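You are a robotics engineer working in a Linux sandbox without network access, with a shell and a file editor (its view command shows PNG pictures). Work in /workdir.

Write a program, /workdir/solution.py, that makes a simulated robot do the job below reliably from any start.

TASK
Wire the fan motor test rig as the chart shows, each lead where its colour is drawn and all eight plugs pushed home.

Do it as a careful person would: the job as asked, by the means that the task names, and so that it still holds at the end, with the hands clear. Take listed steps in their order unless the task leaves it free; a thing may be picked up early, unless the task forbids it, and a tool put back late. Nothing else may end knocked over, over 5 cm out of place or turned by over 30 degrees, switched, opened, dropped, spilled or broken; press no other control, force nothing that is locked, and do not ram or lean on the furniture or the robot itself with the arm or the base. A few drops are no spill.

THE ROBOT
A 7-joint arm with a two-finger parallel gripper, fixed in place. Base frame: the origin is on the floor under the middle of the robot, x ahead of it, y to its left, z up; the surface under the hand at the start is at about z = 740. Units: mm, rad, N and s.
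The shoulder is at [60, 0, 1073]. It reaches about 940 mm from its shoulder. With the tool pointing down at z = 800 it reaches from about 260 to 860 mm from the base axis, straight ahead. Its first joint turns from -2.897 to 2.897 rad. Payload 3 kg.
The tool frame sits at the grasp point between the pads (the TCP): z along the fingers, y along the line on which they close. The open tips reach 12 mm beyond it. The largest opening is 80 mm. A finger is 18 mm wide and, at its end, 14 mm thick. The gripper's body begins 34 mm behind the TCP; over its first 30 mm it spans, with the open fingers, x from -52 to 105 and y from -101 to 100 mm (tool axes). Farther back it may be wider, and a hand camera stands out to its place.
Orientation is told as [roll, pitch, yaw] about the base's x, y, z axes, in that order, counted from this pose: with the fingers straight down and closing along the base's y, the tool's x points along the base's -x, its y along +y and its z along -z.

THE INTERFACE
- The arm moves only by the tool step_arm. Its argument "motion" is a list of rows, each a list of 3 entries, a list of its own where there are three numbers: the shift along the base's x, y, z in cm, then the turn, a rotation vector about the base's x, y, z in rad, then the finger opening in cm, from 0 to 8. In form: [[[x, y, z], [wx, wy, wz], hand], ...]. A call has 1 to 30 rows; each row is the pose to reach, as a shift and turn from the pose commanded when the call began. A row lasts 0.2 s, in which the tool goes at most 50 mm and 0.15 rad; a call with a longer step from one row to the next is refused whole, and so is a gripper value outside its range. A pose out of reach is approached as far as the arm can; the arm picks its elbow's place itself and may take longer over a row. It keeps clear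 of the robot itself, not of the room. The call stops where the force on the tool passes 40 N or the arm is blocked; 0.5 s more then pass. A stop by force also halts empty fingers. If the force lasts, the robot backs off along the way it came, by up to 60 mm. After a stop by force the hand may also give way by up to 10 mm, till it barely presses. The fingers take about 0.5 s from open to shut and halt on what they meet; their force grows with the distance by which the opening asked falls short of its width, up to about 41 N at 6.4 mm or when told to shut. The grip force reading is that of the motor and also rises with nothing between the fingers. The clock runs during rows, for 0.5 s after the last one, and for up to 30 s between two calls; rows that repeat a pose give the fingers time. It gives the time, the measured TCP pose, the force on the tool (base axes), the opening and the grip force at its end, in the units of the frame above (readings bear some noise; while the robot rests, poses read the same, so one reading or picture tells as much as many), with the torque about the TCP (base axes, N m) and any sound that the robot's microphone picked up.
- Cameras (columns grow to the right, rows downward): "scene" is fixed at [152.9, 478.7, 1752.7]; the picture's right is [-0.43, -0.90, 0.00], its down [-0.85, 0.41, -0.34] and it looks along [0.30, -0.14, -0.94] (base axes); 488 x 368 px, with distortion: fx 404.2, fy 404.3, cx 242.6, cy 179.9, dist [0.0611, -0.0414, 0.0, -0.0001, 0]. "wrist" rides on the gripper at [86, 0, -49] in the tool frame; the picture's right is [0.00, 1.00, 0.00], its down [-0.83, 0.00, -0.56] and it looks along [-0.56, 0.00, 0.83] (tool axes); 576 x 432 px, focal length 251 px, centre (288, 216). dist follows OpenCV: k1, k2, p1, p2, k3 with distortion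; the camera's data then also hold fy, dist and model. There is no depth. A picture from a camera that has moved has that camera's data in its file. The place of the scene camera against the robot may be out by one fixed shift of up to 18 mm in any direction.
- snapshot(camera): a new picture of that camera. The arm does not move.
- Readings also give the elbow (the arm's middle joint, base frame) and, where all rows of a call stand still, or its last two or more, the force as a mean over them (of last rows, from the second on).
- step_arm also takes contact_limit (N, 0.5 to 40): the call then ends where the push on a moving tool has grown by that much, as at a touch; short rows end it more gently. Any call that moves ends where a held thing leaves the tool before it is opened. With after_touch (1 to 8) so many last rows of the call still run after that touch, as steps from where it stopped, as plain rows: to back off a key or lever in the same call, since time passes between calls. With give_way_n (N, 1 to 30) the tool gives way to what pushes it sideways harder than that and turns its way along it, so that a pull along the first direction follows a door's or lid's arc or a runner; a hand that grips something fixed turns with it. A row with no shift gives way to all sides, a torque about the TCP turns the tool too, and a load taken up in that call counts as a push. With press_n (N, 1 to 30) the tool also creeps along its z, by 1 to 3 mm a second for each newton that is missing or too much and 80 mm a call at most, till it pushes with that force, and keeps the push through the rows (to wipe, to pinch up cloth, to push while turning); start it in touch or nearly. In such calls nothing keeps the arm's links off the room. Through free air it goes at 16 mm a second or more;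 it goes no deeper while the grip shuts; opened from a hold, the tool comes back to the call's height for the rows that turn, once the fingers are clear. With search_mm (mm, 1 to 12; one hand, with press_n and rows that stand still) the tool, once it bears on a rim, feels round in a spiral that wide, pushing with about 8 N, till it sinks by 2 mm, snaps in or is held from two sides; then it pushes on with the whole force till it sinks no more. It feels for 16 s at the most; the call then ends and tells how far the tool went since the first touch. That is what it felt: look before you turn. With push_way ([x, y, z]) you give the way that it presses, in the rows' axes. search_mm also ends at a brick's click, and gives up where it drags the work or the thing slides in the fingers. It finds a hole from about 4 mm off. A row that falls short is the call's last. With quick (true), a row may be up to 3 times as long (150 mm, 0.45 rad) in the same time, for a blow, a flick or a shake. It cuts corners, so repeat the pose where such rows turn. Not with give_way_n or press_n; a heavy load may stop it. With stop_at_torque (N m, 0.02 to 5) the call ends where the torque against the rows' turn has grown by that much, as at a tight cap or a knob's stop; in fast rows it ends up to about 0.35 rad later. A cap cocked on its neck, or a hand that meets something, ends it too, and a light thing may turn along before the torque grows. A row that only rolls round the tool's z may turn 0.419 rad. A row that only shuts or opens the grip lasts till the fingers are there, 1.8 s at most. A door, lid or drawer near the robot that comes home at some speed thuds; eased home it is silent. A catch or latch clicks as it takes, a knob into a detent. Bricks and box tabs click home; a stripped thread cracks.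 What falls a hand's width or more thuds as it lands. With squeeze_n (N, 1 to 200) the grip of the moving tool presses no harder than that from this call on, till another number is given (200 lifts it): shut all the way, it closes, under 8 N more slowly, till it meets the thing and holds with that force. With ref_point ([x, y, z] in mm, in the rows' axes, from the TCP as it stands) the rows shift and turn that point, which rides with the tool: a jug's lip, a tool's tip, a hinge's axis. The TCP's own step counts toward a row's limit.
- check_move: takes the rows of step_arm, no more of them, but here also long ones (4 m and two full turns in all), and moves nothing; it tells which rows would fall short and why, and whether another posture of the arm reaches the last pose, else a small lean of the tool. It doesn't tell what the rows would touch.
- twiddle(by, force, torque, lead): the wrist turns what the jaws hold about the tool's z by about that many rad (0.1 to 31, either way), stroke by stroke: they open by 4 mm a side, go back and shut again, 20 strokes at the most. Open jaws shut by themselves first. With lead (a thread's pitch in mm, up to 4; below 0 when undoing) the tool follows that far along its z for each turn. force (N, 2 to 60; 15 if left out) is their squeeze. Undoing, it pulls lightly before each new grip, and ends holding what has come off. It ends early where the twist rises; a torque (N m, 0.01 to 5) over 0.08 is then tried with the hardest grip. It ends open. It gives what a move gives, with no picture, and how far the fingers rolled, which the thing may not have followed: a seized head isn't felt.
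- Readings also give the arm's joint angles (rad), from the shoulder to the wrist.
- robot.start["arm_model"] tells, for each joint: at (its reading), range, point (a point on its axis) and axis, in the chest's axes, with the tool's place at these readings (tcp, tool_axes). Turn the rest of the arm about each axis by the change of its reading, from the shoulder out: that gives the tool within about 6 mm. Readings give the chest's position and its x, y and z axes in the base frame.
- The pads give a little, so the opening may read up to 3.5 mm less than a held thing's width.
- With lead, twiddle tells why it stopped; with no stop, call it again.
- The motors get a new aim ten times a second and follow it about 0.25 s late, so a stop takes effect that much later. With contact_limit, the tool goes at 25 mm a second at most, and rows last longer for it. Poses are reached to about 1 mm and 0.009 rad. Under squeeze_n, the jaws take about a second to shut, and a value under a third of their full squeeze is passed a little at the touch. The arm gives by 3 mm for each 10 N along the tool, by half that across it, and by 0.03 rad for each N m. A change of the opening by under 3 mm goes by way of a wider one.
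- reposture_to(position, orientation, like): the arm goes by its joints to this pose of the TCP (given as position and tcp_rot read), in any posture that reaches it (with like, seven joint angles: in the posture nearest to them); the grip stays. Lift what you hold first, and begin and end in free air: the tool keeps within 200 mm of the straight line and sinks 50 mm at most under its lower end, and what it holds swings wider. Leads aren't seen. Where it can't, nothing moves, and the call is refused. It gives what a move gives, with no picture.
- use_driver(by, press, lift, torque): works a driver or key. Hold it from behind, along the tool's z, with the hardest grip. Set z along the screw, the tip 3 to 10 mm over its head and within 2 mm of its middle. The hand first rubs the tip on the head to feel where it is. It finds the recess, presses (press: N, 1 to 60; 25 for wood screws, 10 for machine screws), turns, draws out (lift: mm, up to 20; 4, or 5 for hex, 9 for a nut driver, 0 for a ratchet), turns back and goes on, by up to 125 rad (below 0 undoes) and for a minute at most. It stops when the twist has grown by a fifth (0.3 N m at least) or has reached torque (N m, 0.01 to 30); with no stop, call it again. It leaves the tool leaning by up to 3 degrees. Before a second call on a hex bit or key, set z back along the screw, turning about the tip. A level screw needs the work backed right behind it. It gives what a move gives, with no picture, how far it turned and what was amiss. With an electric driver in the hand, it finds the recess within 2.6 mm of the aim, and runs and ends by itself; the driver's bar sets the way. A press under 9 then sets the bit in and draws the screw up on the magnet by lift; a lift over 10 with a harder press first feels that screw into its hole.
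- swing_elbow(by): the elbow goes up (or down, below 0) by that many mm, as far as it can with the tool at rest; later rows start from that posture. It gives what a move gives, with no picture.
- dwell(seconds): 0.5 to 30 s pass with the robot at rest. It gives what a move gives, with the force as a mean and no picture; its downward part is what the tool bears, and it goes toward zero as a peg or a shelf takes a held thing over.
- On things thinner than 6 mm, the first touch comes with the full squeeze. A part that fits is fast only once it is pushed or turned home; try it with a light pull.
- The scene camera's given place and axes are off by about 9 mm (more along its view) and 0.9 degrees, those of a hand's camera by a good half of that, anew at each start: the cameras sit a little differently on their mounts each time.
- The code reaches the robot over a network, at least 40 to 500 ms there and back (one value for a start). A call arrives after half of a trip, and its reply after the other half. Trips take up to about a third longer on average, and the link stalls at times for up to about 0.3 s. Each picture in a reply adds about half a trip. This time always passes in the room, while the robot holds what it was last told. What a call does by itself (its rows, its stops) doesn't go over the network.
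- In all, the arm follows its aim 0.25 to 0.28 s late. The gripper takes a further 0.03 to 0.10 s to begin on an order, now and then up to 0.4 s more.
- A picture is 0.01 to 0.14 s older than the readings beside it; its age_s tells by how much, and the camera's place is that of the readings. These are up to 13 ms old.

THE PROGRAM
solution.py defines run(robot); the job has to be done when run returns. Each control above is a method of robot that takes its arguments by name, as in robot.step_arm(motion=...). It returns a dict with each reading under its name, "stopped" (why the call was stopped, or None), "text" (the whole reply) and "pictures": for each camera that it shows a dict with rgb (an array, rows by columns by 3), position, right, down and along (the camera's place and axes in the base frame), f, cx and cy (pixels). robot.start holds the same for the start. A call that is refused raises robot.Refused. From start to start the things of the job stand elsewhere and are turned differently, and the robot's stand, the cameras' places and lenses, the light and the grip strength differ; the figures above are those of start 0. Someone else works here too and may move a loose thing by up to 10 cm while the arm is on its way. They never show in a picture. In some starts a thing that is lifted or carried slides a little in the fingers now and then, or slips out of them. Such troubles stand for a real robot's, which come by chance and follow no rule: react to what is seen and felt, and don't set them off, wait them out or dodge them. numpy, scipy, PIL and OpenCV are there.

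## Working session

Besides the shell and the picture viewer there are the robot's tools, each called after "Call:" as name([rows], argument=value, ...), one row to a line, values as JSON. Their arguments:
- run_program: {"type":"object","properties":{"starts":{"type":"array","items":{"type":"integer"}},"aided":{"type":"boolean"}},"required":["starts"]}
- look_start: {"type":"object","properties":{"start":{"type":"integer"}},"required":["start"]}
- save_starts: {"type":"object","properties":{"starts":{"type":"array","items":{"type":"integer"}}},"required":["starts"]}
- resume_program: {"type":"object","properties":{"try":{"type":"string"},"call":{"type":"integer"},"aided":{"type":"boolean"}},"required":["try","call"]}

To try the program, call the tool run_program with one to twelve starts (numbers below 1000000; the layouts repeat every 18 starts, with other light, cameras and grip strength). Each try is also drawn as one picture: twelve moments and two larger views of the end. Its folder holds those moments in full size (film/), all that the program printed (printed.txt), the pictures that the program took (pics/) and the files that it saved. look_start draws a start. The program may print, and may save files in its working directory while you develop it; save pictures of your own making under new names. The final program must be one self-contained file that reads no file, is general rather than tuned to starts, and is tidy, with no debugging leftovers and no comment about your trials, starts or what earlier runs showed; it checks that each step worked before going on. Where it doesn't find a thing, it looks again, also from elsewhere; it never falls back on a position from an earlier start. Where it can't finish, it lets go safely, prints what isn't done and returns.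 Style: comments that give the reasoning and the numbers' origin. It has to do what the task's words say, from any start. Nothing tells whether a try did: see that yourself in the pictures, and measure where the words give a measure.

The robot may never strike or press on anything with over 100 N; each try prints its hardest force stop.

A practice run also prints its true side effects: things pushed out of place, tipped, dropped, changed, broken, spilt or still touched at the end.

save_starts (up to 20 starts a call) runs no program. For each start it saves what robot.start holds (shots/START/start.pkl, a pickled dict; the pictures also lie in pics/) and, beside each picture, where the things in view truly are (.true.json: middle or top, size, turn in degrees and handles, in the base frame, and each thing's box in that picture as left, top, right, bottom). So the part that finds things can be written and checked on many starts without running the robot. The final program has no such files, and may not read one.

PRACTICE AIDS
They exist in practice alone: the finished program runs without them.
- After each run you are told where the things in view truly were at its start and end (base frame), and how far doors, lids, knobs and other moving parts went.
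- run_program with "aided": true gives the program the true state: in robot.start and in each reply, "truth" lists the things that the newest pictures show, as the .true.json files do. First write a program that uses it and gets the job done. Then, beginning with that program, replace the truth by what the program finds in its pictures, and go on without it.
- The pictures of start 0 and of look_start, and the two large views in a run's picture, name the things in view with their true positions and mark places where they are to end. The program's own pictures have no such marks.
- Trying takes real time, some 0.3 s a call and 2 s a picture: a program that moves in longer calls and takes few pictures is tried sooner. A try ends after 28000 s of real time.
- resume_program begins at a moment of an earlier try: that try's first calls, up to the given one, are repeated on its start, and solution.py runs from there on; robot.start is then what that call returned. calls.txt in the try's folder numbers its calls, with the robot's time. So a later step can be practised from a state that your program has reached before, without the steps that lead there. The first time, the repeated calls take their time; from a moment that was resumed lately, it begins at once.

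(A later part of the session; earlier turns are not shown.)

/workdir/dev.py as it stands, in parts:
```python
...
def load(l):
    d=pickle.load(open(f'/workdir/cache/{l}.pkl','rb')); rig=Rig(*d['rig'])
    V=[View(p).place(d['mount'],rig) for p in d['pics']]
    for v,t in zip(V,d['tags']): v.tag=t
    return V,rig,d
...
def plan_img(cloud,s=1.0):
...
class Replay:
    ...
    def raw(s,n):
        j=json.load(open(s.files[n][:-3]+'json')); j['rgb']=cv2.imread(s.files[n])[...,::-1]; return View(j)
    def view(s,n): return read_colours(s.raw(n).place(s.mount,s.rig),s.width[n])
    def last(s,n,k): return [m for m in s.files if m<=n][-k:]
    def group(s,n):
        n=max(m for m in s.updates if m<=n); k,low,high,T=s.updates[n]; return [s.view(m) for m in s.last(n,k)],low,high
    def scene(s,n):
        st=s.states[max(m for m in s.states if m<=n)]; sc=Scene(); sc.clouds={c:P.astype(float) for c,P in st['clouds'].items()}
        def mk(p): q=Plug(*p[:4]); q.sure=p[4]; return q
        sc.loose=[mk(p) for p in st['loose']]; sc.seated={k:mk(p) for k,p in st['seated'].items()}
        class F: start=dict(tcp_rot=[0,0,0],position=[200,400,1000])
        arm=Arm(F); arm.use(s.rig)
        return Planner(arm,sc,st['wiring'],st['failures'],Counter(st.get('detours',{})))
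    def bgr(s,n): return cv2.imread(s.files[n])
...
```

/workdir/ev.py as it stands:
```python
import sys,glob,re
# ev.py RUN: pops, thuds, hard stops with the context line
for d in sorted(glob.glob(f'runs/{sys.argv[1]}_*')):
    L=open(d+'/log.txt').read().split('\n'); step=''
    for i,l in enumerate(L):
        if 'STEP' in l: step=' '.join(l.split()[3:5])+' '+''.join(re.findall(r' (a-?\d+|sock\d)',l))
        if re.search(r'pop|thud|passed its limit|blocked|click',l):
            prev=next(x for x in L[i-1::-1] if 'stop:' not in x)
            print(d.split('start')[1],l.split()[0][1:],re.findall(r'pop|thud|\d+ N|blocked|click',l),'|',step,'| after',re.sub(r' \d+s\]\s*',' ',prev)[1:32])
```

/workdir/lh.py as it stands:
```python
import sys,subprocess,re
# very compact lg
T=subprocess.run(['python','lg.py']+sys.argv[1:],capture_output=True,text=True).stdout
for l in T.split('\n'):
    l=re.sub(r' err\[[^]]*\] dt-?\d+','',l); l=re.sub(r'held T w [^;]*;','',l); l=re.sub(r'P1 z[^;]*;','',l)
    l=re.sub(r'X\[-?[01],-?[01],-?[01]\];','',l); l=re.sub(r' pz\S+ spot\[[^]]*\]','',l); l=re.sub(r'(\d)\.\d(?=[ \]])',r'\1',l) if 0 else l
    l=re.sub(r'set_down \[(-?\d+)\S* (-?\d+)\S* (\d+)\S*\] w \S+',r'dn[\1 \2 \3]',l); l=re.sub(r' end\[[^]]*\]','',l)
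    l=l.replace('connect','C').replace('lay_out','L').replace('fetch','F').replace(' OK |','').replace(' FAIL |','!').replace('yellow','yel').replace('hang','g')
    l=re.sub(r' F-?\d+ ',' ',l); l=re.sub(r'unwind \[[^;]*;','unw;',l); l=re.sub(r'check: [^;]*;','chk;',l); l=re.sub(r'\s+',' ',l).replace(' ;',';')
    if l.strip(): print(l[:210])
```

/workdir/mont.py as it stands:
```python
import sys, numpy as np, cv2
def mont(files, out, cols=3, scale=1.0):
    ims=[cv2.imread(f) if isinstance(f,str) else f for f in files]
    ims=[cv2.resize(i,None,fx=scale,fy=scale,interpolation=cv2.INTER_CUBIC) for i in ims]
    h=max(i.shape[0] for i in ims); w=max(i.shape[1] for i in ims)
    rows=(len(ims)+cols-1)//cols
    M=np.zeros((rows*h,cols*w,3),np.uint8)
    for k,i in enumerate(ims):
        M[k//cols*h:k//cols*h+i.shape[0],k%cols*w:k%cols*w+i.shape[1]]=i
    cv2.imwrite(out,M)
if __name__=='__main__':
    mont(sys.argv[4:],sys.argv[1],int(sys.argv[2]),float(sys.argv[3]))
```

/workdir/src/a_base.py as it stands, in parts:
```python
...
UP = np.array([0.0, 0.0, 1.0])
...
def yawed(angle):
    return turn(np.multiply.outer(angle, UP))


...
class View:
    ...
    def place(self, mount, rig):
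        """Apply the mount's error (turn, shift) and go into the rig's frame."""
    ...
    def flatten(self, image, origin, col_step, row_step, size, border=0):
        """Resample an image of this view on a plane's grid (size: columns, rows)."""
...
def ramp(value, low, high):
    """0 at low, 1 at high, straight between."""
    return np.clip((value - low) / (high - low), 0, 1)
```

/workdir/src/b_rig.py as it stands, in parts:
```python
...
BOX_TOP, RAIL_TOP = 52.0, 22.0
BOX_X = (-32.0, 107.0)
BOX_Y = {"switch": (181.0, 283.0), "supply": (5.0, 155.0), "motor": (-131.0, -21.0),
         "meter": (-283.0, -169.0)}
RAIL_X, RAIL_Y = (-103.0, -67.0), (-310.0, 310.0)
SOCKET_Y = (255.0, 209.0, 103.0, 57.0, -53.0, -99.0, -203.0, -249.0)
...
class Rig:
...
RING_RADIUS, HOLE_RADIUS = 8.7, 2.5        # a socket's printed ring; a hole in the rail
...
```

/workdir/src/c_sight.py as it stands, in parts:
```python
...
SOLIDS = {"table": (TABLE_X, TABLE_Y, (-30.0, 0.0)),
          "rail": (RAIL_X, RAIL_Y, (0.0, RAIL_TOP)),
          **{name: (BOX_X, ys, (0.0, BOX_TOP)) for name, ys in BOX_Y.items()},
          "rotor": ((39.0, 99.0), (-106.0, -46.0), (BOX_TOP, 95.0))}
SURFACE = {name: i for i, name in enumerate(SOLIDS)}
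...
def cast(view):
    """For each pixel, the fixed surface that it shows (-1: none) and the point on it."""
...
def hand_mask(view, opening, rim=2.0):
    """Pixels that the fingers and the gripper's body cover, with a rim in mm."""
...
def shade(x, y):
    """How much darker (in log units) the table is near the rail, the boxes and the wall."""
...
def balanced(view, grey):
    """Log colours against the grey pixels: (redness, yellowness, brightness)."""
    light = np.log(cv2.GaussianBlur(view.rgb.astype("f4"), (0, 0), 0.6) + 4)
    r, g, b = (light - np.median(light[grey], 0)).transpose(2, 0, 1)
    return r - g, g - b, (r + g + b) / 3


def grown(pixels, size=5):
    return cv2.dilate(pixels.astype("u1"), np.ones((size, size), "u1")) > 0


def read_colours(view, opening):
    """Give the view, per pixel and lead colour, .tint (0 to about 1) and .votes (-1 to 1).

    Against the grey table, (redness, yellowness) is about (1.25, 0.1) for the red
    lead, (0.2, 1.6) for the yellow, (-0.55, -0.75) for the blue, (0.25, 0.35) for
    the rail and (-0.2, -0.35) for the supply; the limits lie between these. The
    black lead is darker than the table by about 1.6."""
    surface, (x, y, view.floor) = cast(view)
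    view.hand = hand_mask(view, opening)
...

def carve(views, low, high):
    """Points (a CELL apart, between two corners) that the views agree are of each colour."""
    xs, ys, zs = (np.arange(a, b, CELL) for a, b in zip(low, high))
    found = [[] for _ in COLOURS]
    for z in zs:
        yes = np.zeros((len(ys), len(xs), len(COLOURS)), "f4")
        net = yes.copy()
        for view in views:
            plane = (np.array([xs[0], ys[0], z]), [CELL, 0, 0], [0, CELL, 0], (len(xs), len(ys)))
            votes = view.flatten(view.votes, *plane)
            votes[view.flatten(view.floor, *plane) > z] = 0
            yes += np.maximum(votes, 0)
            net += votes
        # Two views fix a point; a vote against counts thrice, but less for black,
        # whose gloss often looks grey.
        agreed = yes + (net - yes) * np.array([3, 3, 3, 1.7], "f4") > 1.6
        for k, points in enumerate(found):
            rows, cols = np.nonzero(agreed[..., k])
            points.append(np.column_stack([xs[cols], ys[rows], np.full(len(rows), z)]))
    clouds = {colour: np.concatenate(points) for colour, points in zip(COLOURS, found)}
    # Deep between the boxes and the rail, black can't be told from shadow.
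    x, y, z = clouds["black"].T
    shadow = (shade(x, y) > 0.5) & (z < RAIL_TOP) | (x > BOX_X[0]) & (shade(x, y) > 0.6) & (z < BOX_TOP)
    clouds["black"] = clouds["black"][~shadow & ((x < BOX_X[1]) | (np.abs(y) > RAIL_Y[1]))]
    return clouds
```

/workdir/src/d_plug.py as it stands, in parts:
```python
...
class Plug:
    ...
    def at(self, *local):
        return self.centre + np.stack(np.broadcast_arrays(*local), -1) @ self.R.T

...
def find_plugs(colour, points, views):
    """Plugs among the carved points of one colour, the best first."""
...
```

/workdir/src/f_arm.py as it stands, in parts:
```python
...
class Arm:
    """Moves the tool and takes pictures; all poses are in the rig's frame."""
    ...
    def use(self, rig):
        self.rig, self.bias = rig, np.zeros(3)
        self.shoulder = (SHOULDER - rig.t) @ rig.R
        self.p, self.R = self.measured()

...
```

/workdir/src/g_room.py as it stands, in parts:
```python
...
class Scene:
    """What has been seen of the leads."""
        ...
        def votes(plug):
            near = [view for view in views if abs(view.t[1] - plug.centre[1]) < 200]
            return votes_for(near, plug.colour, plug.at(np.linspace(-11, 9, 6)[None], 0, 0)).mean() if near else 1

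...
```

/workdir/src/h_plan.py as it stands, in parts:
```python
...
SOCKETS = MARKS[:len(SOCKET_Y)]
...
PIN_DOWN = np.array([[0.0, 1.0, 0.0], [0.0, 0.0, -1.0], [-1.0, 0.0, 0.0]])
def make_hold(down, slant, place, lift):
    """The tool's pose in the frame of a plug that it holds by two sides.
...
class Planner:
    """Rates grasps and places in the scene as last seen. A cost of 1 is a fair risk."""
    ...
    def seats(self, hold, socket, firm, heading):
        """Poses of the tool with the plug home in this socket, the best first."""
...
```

View /workdir/v/a.png

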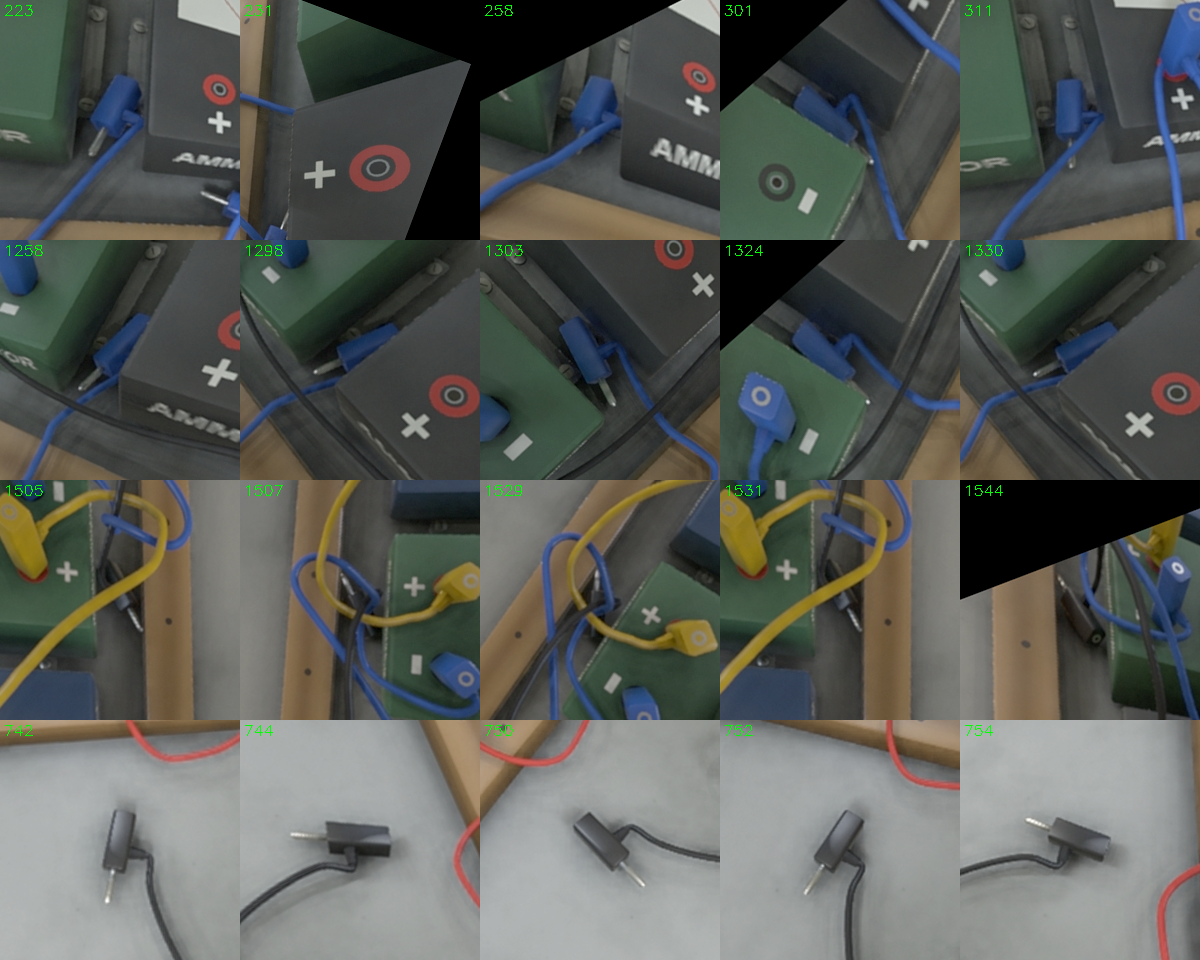

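```bash
cd /workdir
cat > t32.py <<'E'
from dev import *
class F: start=dict(tcp_rot=[0,0,0],position=[200,400,1000])
for l in (0,3,9,10,15,1,16):
    d=pickle.load(open(f'cache/{l}.pkl','rb')); arm=Arm(F); arm.use(Rig(*d['rig'])); sc=Scene()
    print('layout',l,arm.shoulder.round(),end=' ')
    for a in (-76,-68,-60,45,55):
        o=[]
        for k in range(8):
            sc.seated={j:Plug('red',SOCKETS[j]+17*UP,yawed(np.pi/2)@PIN_DOWN) for j in range(8) if j!=k}
            pl=Planner(arm,sc,{},[],Counter()); hold=make_hold(np.array([0,0,1.]),np.radians(a),-12,8 if a<0 else 5)
            o.append(min(9,len(pl.seats(hold,k,pl.firm,0))))
        print(a,''.join(map(str,o)),end='  ')
    print()
E
python t32.py; cat kin.py | head -40
```

```text
layout 0 [-693.   34.  332.] -76 93111247  -68 95322267  -60 95334368  45 99839989  55 00002248  
layout 3 [-643.   82.  332.] -76 93102248  -68 95223378  -60 94334369  45 23305789  55 00113359  
layout 9 [-644.  -18.  332.] -76 94220137  -68 96231257  -60 96343358  45 95103479  55 00002248  
layout 10 [-576.  175.  332.] -76 91223348  -68 93334578  -60 93446579  45 23427789  55 11325569  
layout 15 [-695.  -16.  331.] -76 94120137  -68 96231257  -60 95333358  45 99859889  55 00002147  
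layout 1 [-644.  -16.  332.] -76 94220137  -68 96231257  -60 96343358  45 95203479  55 00002248  
layout 16 [-743.   32.  332.] -76 83111147  -68 95322257  -60 95334358  45 99989989  55 00002269  
from dev import *
M=pickle.load(open('shots/0/start.pkl','rb'))['arm_model']
Q0,RANGE,PT,AX=(np.array(M[k]) for k in ('at','range','point','axis')); AX=unit(AX)
def fk(q):
    R=np.eye(3); t=np.zeros(3); P=[];A=[]
    for k in range(7):
        P.append(R@PT[k]+t); A.append(R@AX[k])
        S=turn(AX[k]*(q[k]-Q0[k])); t=R@(PT[k]-S@PT[k])+t; R=R@S
    return R@M['tcp']+t+[0,0,1073],R@np.array(M['tool_axes']).T,np.array(P)+[0,0,1073],np.array(A)
def ik(p,R,q,fix=None,n=40):
    q=np.array(q,float)
    for _ in range(n):
        p0,R0,P,A=fk(q); J=np.vstack([np.cross(A,p0-P).T/300,A.T]); e=np.r_[(p-p0)/300,turn_of(R@R0.T)]
        if fix is not None: J[:,fix]=0
        d=J.T@np.linalg.solve(J@J.T+1e-4*np.eye(6),e); q+=d*min(1,.4/np.abs(d).max().clip(1e-9))
        if np.abs(e).max()<1e-4: return q
    return None
def margin(q): return np.minimum(q-RANGE[:,0],RANGE[:,1]-q)
if __name__=='__main__':
  for l in (10,6,1,4):
    d=pickle.load(open(f'cache/{l}.pkl','rb')); rig=Rig(*d['rig'])
    for s in (0,2,4,7):
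        o=[]
        for lean in (48,60,70):
            R=rig.R@tool_axes(np.pi,np.radians(lean)); p=rig.to_base(SOCKETS[s]+[-6,0,29])
            b=np.arctan2(p[1],p[0]-60); best=None
            for q3 in (0,-.3,.3,-.6,.6):
              for q5,q6,q7 in ((0,-.3,-2.3),(2.6,.5,.5),(-2.6,.5,.5)):
                q=ik(p,R,[b,.3,q3,2.2,q5,q6,q7],2)
                if q is None: continue
                for k in (4,6): q[k]=(q[k]-RANGE[k].mean()+np.pi)%(2*np.pi)+RANGE[k].mean()-np.pi
                if margin(q).min()>0.03 and best is None: best=q
            o.append(str(best if best is None else best[2:].round(1)))
        print(l,s,' '.join(o))
```

```bash
cd /workdir && python lh.py 018 10 | head -12 | cut -c1-170; python - <<'E'
import cv2,numpy as np,glob
from dev import *
R=Replay('018_10')
a=cv2.imread('runs/018_start10/plan1546.png')[:,350:]
L=R.last(1535,13); print([(m,R.raw(m).place(R.mount,R.rig).t.round()) for m in L][:13:1] and L)
def near(t): return min(L,key=lambda m:np.linalg.norm(R.raw(m).place(R.mount,R.rig).t-t))
g=lambda m:np.clip(255*(R.bgr(m)/255.)**.7,0,255).astype('u1')
b=g(near([-240,-150,250]))[::-1,::-1]; c=g(near([-45,-200,240]))
cv2.imwrite('v/a.png',np.vstack([np.hstack([a[:432,:576],b]),np.hstack([c,g(near([-45,-70,240]))])]))
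E
```

```text
10 37 C blue c1.2 at[-54 -37 38] h-10 t22 a15 q0.5 s2.3 sock5; w13.3; seat h-12 c1.0; P15 z87.3 snap [-2 2 -18]; IN
10 82 C yel c1.1 at[-56 47 38] h-6 t6 a15 q0.6 s1.7 sock4; w13.4; seat h-5 c1.0; P15 z84.8 snap [-2 -1 -17]; IN
10 129 C red c3.2 at[-102 126 31] h-16 t17 a-68 q0.5 s1.1 sock1; w13.4; seat h156 c3.2; P15 z83.4 [-1 1 -14]; P28 z80.1 snap; IN
10 181 L blue c3.3 at[-131 -358 7] h-101 t0 a90 q0.6 s1.9; w13.3; laid T [-173 -310] h-105
10 220 C blue c2.4 at[-173 -304 7] h75 t13 a-76 q0.6 s2.0 sock6; w13.6; seat h-185 c3.2; P15 z90.8 [3 1 -11]; P28 z88.9; X[-2,0,-1]; stop: snap F [-1.9,0.2,12.1] w 0.0; H
10 273 F black c6.0 at[-102 -30 26] h-15 t0 g174(hid36); w3.0; dn[-170 -235 30]
10 318! C black c2.7 at[-135 -290 7] h-22 t22 a-68 q0.5 s1.9 sock7; w13.1; seat h-185 c1.8; P15 z96.7 [-3 -5 -4]; P15 z90.3 [-4 -4 -7]; P28 z71.0; P15 z68.7 [3 5 0]; P28 
10 390 F red c4.4 at[-78 75 25] h147 t0 g95(hid0); w3.1; dn[-186 116 30]
10 432 C red c2.6 at[-155 37 7] h-71 t13 a-76 q0.7 s1.2 sock2; w13.4; seat h-168 c2.7; X[-1,0,2]; P15 z80.9 snap [-2 1 -17]; IN
10 484 F black c4.6 at[-82 -293 35] h-136 t24 g60(hid0); w3.4; dn[-125 -247 30]
10 529! C black c3.6 at[-159 -273 9] h-105 t13 a-76 q0.5 s1.3 sock7; X[0,-1,3]; take F! w 28.0 off [-1.1 0.5 7.9]
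10 569 C black c4.4 at[-159 -273 7] h-106 t14 a-76 q0.6 s0.9 sock7; w18.3; seat h-185 c1.4; P15 z80.6 snap [0 0 -6]; IN
[1509, 1511, 1513, 1515, 1517, 1519, 1521, 1523, 1525, 1527, 1529, 1531, 1534]
```

View /workdir/v/a.png

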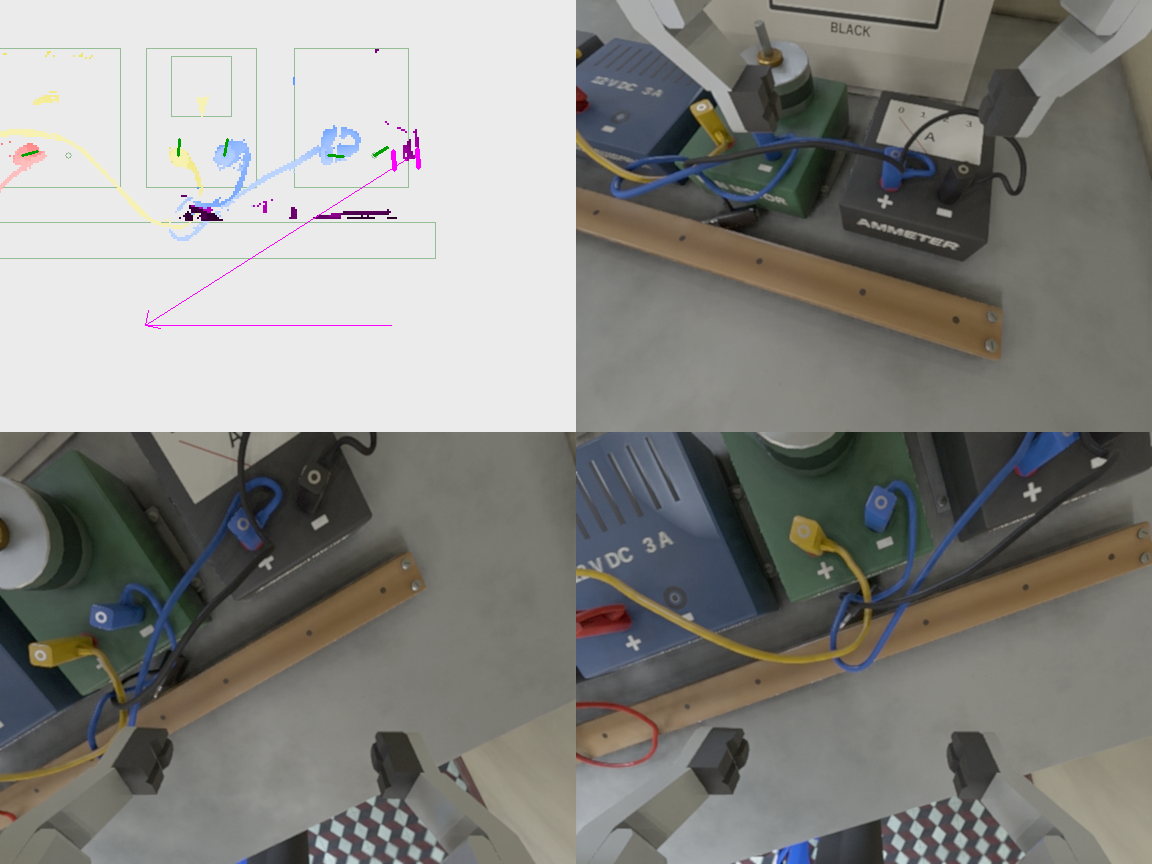

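```bash
cd /workdir && cat > t33.py <<'E'
from dev import *
def ridges(light, halfs=(2.5,4.0,6.5)):
    best=np.zeros(light.shape[:2],'f4')
    for w in halfs:
        r=int(2*w+3); y,x=np.mgrid[-r:r+1,-r:r+1]
        for a in np.arange(8)*np.pi/8:
            u,v=x*np.cos(a)+y*np.sin(a),y*np.cos(a)-x*np.sin(a)
            k=np.exp(-.5*(u/(0.9*w))**2-.5*(v/(0.25*w))**2); m=cv2.filter2D(light,-1,(k/k.sum()).astype('f4'))
            d=1.15*w*np.array([-np.sin(a),np.cos(a)])
            s=[(cv2.warpAffine(m,np.array([[1,0,g*d[0]],[0,1,g*d[1]]]),m.shape[1::-1],borderMode=cv2.BORDER_REPLICATE)-m) for g in (1,-1)]
            best=np.maximum(best,np.minimum(*s))
    return best
if __name__=='__main__':
  R=Replay('018_10'); L=R.last(1535,13)
  def near(t): return min(L,key=lambda m:np.linalg.norm(R.raw(m).place(R.mount,R.rig).t-t))
  rows=[]
  for t,sl in (([-240,-150,250],np.s_[110:350,100:500]),([-45,-200,240],np.s_[0:300,0:400]),([-45,-70,240],np.s_[0:260,176:576])):
    v=R.view(near(t)); t0=time.time()
    light=np.log(v.rgb.astype('f4')+6).mean(-1); rd=ridges(light); print(time.time()-t0)
    g=np.clip(255*(v.rgb[...,::-1]/255.)**.7,0,255).astype('u1'); b=v.votes[...,3]
    vo=np.dstack([np.clip(-b,0,1)*160,np.clip(b,0,1)*255,np.clip(b,0,1)*255]).astype('u1')
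    rows.append(np.hstack([g[sl],vo[sl],np.dstack([np.clip(rd/.4,0,1)*255]*3).astype('u1')[sl]]))
  cv2.imwrite('v/a.png',np.vstack(rows))
E
python t33.py
```

```text
0.29120707511901855
0.2908315658569336
0.28470897674560547
```

View /workdir/v/a.png

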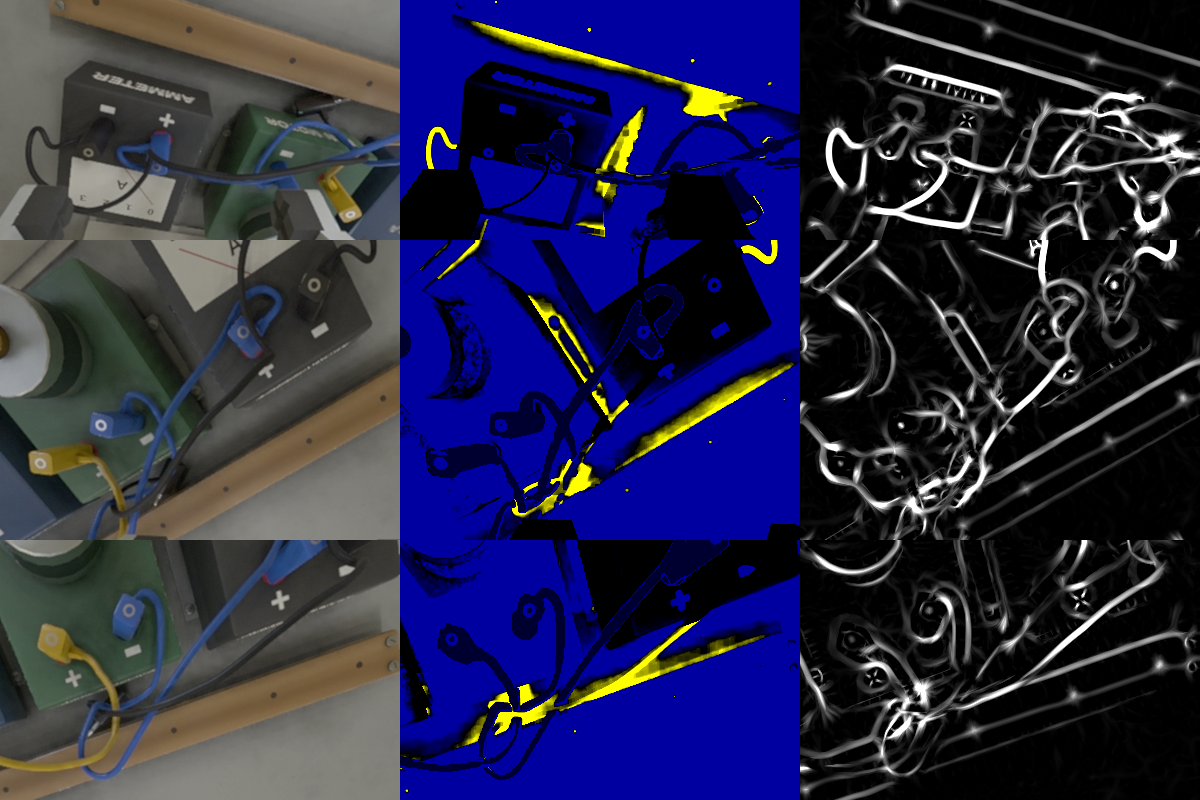

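```bash
cd /workdir && cp -r src src_old018 && python - <<'E'
s=open('src/c_sight.py').read()
a=s.index("def read_colours"); b=s.index("def carve")
s=s[:a]+'''def dark_lines(view):
    """How much darker (in log units) each pixel is than both sides of a cable-wide line through it."""
    light = np.log(view.rgb.astype("f4").mean(-1) + 6)
    best = np.zeros_like(light)
    # A cable is 3 to 8 pixels wide, from the heights at which pictures are taken.
    for side, angle in product((3.5, 5.8), np.arange(8) * np.pi / 8):
        y, x = np.mgrid[-12:13, -12:13]
        cos, sin = np.cos(angle), np.sin(angle)
        line = np.exp(-0.5 * (((x * cos + y * sin) / 0.8) ** 2 + ((y * cos - x * sin) / 0.22) ** 2) / side ** 2)
        middle = cv2.filter2D(light, -1, (line / line.sum()).astype("f4"))
        beside = [cv2.warpAffine(middle, np.array([[1, 0, -k * sin], [0, 1, k * cos]]), view.size,
                                 borderMode=cv2.BORDER_REPLICATE) for k in (side, -side)]
        best = np.maximum(best, np.minimum(*beside) - middle)
    return best


def black_votes(view, surface, shaded, bright, chroma):
    """Votes for the black lead: on bright faces it is what is darker, elsewhere a thin dark line."""
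    # The table is lit unevenly, so its own brightness is taken from a window wider than a plug.
    window = np.ones((int(45 * view.K[0, 0] / view.t[2]) // 2 * 2 + 1,) * 2, "u1")
    inner = ~grown((surface != SURFACE["table"]) | view.hand)
    behind = cv2.dilate(np.where(inner, cv2.blur(bright, (3, 3)) + shaded, -3).astype("f4"), window)
    behind = cv2.erode(np.where(inner, behind, 3).astype("f4"), window)
    behind = np.minimum(behind, 0.5) - shaded
    faces = 2 * surface.astype("f4")
    for name, box in list(SOLIDS.items())[1:]:
        top = (view.floor > box[2][1] - 0.01) & (surface == SURFACE[name])
        faces += top
        for face in (top, ~top & (surface == SURFACE[name])):
            if (face & ~view.hand).any():
                behind[face] = np.median(bright[face & ~view.hand])
    behind[surface < 0] = 0
    plain = 1 - ramp(chroma, 0.25, 0.4)
    # Over the rail, a pixel that lacks the wood's colour is black too, however glossy.
    darker = behind - bright + 1.2 * np.maximum(0.33 - chroma, 0) * ~grown(surface != SURFACE["rail"], 7)
    darker = darker * ramp(-bright, 0.2, 0.5) * plain
    # Closing fills the streaks of gloss and the bright ring on a plug's tail.
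    darker = cv2.morphologyEx(darker.astype("f4"), cv2.MORPH_CLOSE, np.ones((window.shape[0] // 12 + 1,) * 2))
    votes = 2 * ramp(darker, 0.15, 0.8) - 1
    could_be = plain * ramp(-bright, 0.6, 1.0)
    dim = (grown(np.isin(surface, [SURFACE["meter"], SURFACE["rotor"]])) | (behind < -1.1)
           | (surface == SURFACE["table"]) & (shaded > 0.45))
    votes[dim] = -1
    # The rig's own edges and creases look like dark lines too.
    edges = cv2.morphologyEx(faces, cv2.MORPH_GRADIENT, np.ones((7, 7), "u1")) > 0
    return np.maximum(votes, could_be * (1 + ramp(dark_lines(view), 0.1, 0.25) * ~edges) - 1)


def read_colours(view, opening):
    """Give the view, per pixel and lead colour, .tint (0 to about 1) and .votes (-1 to 1).

    Against the grey table, (redness, yellowness) is about (1.25, 0.1) for the red
    lead, (0.2, 1.6) for the yellow, (-0.55, -0.75) for the blue, (0.25, 0.35) for
    the rail and (-0.2, -0.35) for the supply; the limits lie between these. The
    black lead is darker than the table by about 1.6."""
    surface, (x, y, view.floor) = cast(view)
    view.hand = hand_mask(view, opening)
    table = (surface == SURFACE["table"]) & ~view.hand
    red, yellow, bright = balanced(view, table if table.sum() > 2000 else ~view.hand)
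    blue, chroma = -red - yellow, np.hypot(red, yellow)
    yellow = yellow * ramp(red, -0.1, 0) * ramp(yellow - red, -0.1, 0.2)
    view.tint = np.dstack([*np.clip([red, yellow, blue / 1.1], 0, 1), (-bright - chroma) / 1.3]).astype("f4")

    wood, supply = grown(surface == SURFACE["rail"], 7), grown(surface == SURFACE["supply"])
    votes = np.dstack([2 * ramp(red, 0.35, 0.75) - 1, 2 * ramp(yellow - 0.35 * wood, 0.15, 0.55) - 1,
                       np.where(supply, ramp(blue, 0.75, 1.0) - ramp(blue, 0.4, 0.2), 2 * ramp(blue, 0.3, 0.8) - 1),
                       black_votes(view, surface, shade(x, y), bright, chroma)])
    # One lead may hide another; the floor and the sockets' rings have colours of their own.
    votes = np.where((votes < 0) & (votes.max(-1, keepdims=True) > 0.3), 0.3 * votes, votes)
    rings = (np.abs(view.floor - BOX_TOP) < 0.1) & (np.abs(x) < RING_RADIUS + 2)
    rings[rings] = np.hypot(x[rings], np.abs(y[rings, None] - SOCKET_Y).min(1)) < RING_RADIUS + 2
    beyond = grown(surface < 0, 9)
    votes[beyond] = np.minimum(votes[beyond], 0)
    votes[rings] = np.minimum(votes[rings], [0, 1, 1, 0])
    votes[view.hand] = 0
    view.votes = votes.astype("f4")
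    return view


'''+s[b:]
a=s.index("    # Deep between the boxes and the rail")
s=s[:a]+'''    # Lettering, seams and the boxes' feet are dark too, but lie on the rig's faces.
    points = clouds["black"]
    flat = np.any([(np.linalg.norm(points - np.clip(points, *np.array(SOLIDS[name]).T), axis=1) < 2.5)
                   for name in (*BOX_Y, "rotor")], 0)
    x, y, z = points.T
    clouds["black"] = points[~flat & ((x < BOX_X[0]) | (z > 10) & (x < BOX_X[1]) | (np.abs(y) > RAIL_Y[1]))]
    return clouds
'''
open('src/c_sight.py','w').write(s)
E
cat > t34.py <<'E'
from dev import *
# t34.py RUN_S:n ... old (logged) vs new black cloud for the survey before call n, with a picture
rows=[]
for a in sys.argv[1:]:
    run,n=a.split(':'); R=Replay(run); n=int(n)
    m=max(k for k,u in R.updates.items() if k<=n and u[2][1]-u[1][1]>200); V,low,high=R.group(m)
    if m<40: V=[R.view(k) for k in R.last(m,14) if R.raw(k).place(R.mount,R.rig).t[2]<300]
    new=carve(V,low,high); old=R.scene(min(k for k in R.states if k>=m)).scene.clouds
    pl=find_plugs('black',new['black'],V)
    yc=np.clip(np.median(new['black'][:,1]) if len(new['black']) else 0,-240,240); c=int(475-yc)
    ims=[]
    for cl in (old,new):
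        im,f=plan_img({'black':cl['black']})
        if cl is new:
            for p in pl: cv2.line(im,tuple(f(p.at(-17,0,0)).astype(int)),tuple(f(p.tip).astype(int)),(0,170,0) if p.known else (150,150,150),2)
        ims.append(im[30:430,c-220:c+220])
    v=min([v for v in V if v.t[0]>-100] or V,key=lambda v:abs(v.t[1]-yc))
    fl=v.flatten(v.rgb,np.array([125,yc+220,30.]),[0,-1,0],[-1,0,0],(440,400))[...,::-1]
    fl=np.clip(255*(fl/255.)**.65,0,255).astype('u1'); cv2.putText(fl,a,(5,390),0,.6,(0,255,0),1)
    rows.append(cv2.resize(np.hstack(ims+[fl]),None,fx=.5,fy=.5,interpolation=cv2.INTER_AREA) if len(sys.argv)>5 else np.hstack(ims+[fl]))
if len(rows)>4: rows=[np.hstack(rows[k:k+2]) for k in range(0,len(rows),2)]
cv2.imwrite('v/a.png',np.vstack(rows))
E
time python t34.py 018_10:1546 018_10:37 018_0:1170 018_13:1050 018_5:1068 018_2:562 018_0:37 018_7:37 018_9:37 018_3:37
```

```text
real	1m34.102s
user	1m44.298s
sys	0m4.814s
```

View /workdir/v/a.png

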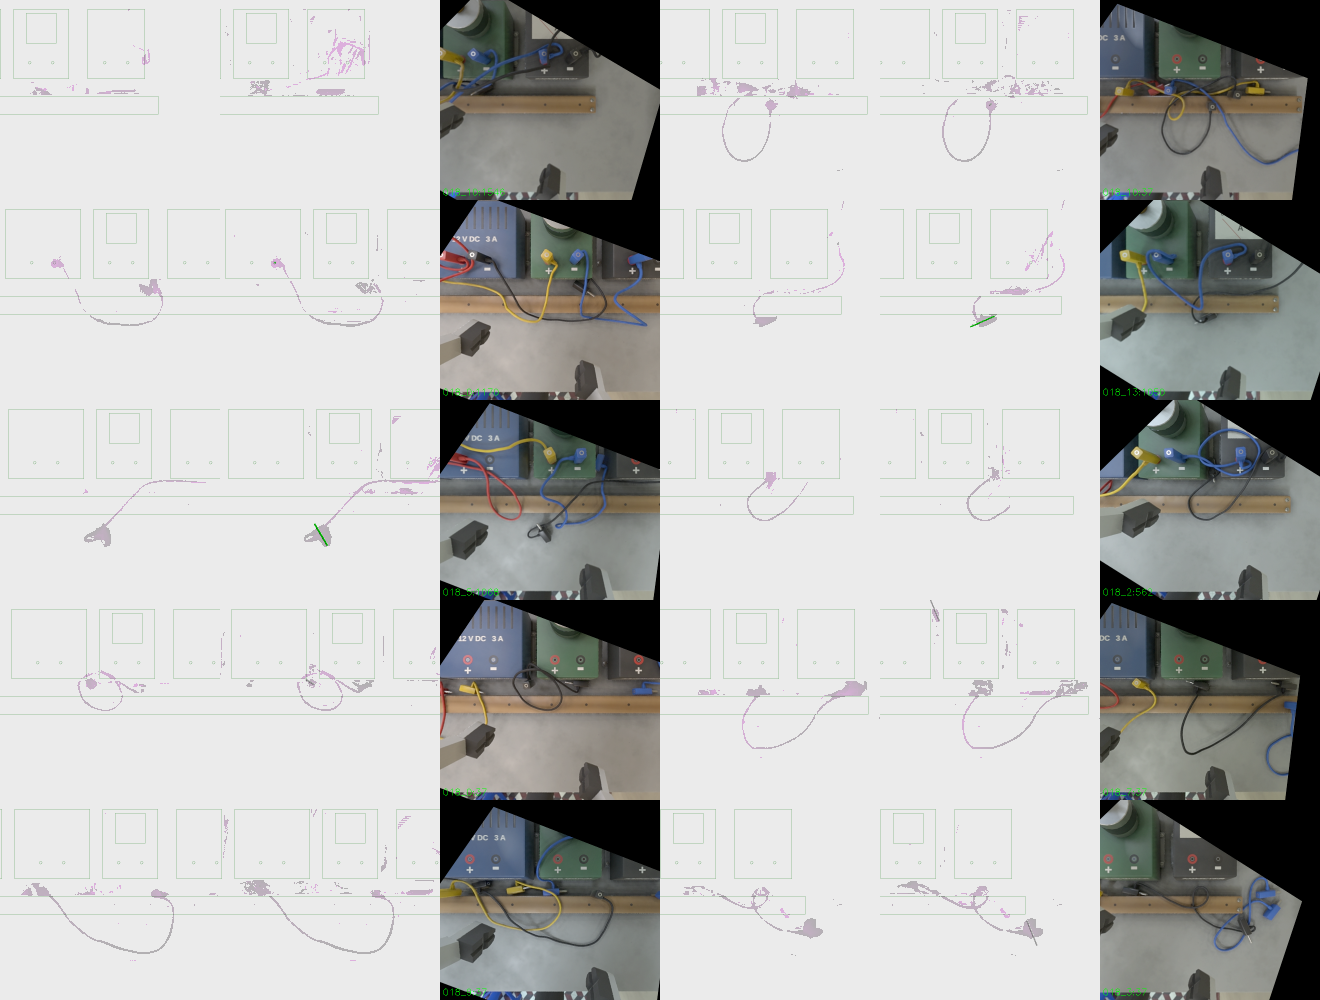

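```bash
cd /workdir && cat > t35.py <<'E'
from dev import *
run,n,y=sys.argv[1].split(':'); R=Replay(run); n=int(n); y=float(y); z=float(sys.argv[2])
m=max(k for k,u in R.updates.items() if k<=n and u[2][1]-u[1][1]>200); V,low,high=R.group(m); print(m,low,high,[v.t[:2].round().tolist() for v in V])
V=sorted(V,key=lambda v:abs(v.t[1]-y))[:6]; top=[];bot=[]
for v in V:
    pl=(np.array([60,y+140,z]),[0,-1.3,0],[-1.3,0,0],(215,130))
    g=np.clip(255*(v.flatten(v.rgb,*pl)[...,::-1]/255.)**.65,0,255).astype('u1'); b=v.flatten(v.votes,*pl)[...,3]
    top.append(g); bot.append(np.dstack([np.clip(-b,0,1)*200,np.clip(b,0,1)*255,np.clip(b,0,1)*255]).astype('u1'))
im=np.vstack([np.hstack(top[:3]),np.hstack(bot[:3]),np.hstack(top[3:]),np.hstack(bot[3:])])
cv2.imwrite('v/a.png',cv2.resize(im,None,fx=1.8,fy=1.8))
E
python t35.py 018_10:1546:-140 68
```

```text
1540 [-300. -394.    2.] [150.  68. 124.] [[-50.0, -323.0], [-50.0, -206.0], [-42.0, -72.0], [-50.0, 66.0], [-239.0, 156.0], [-241.0, 6.0], [-237.0, -148.0], [-247.0, -294.0]]
```

View /workdir/v/a.png

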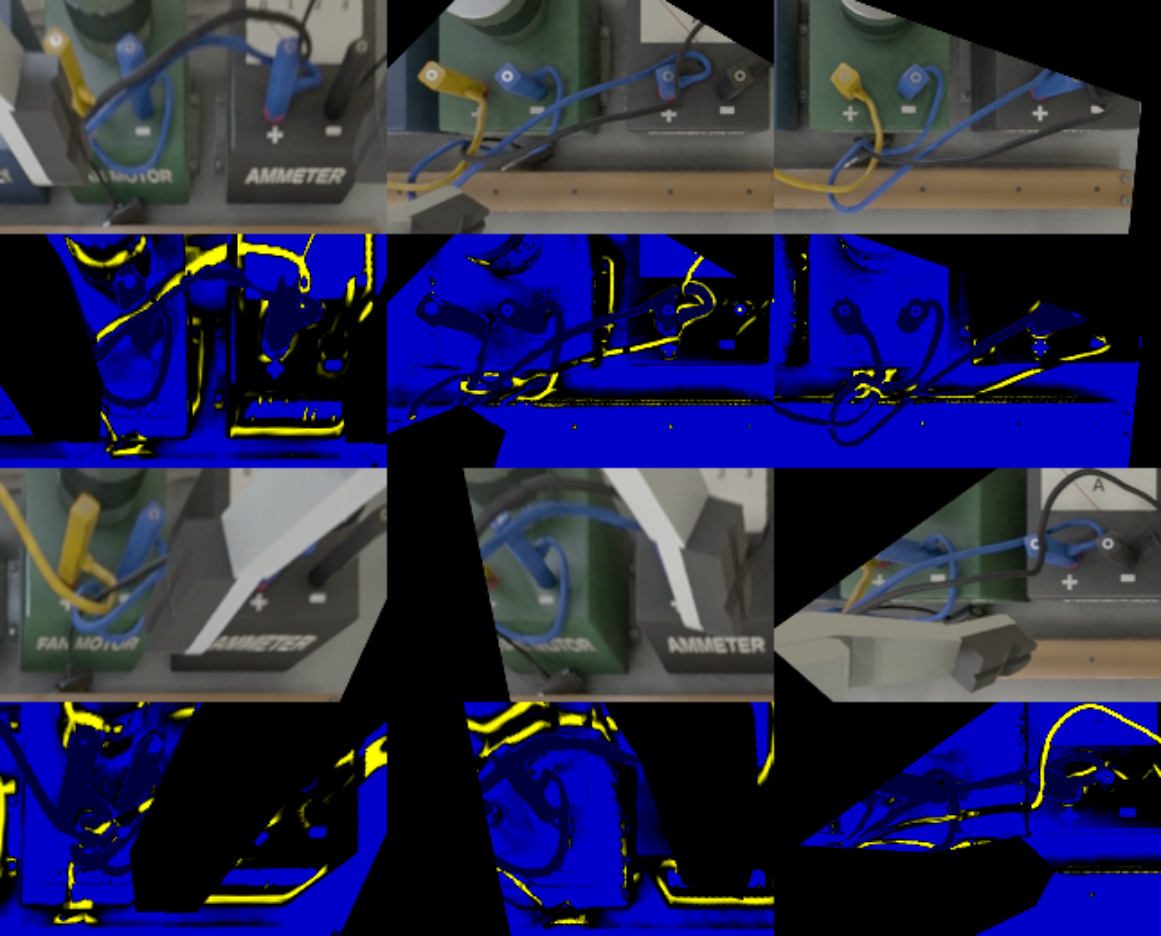

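```bash
cd /workdir && python - <<'E'
s=open('src/c_sight.py').read()
s=s.replace('''        best = np.maximum(best, np.minimum(*beside) - middle)
''','''        # The camera's sharpening draws a dark rim round whatever is bright.
        best = np.maximum(best, np.minimum(*beside) - middle - 0.12 * np.abs(beside[0] - beside[1]))
''')
s=s.replace("def black_votes(view, surface, shaded, bright, chroma):","def black_votes(view, surface, x, y, bright, chroma):")
s=s.replace('''    inner = ~grown((surface != SURFACE["table"]) | view.hand)
''','''    inner, shaded = ~grown((surface != SURFACE["table"]) | view.hand), shade(x, y)
''')
s=s.replace("black_votes(view, surface, shade(x, y), bright, chroma)","black_votes(view, surface, x, y, bright, chroma)")
a=s.index("    # The rig's own edges and creases"); b=s.index("def read_colours")
s=s[:a]+'''    # The rig's edges, the boxes' feet and lettering, the rotor and the dial's rim look like dark lines too.
    meter = surface == SURFACE["meter"]
    lined = ((cv2.morphologyEx(faces, cv2.MORPH_GRADIENT, np.ones((5, 5), "u1")) > 0) | (surface == SURFACE["rotor"])
             | (x > BOX_X[0] + 1) & (np.abs(y) < 300) & (view.floor < BOX_TOP - 1)
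             | meter & ((view.floor < BOX_TOP - 1) | (x > 92) | (x > 15) & (np.abs(y - np.mean(BOX_Y["meter"])) > 42)))
    lines = np.where(lined, 0, 1.1 * ramp(dark_lines(view), 0.08, 0.22) - 0.1)
    return np.maximum(votes, could_be * (1 + lines) - 1)


'''+s[b:]
open('src/c_sight.py','w').write(s)
E
sed -i 's/for cl in (old,new):/for cl in (new,):/; s/if len(rows)>4: rows=.*/if len(rows)>4: rows=[np.hstack(rows[k:k+3]) for k in range(0,len(rows),3)]/' t34.py
sed -i "s/im,f=plan_img({'black':cl\['black'\]})/im,f=plan_img({'black':cl['black']*[1,1,.6]})/" t34.py
time python t34.py 018_10:1546 018_10:37 018_0:1170 018_13:1050 018_5:1068 018_2:562 018_0:37 018_7:37 018_9:37 018_3:37 018_13:37 018_2:37
```

```text
real	1m55.964s
user	2m10.938s
sys	0m6.158s
```

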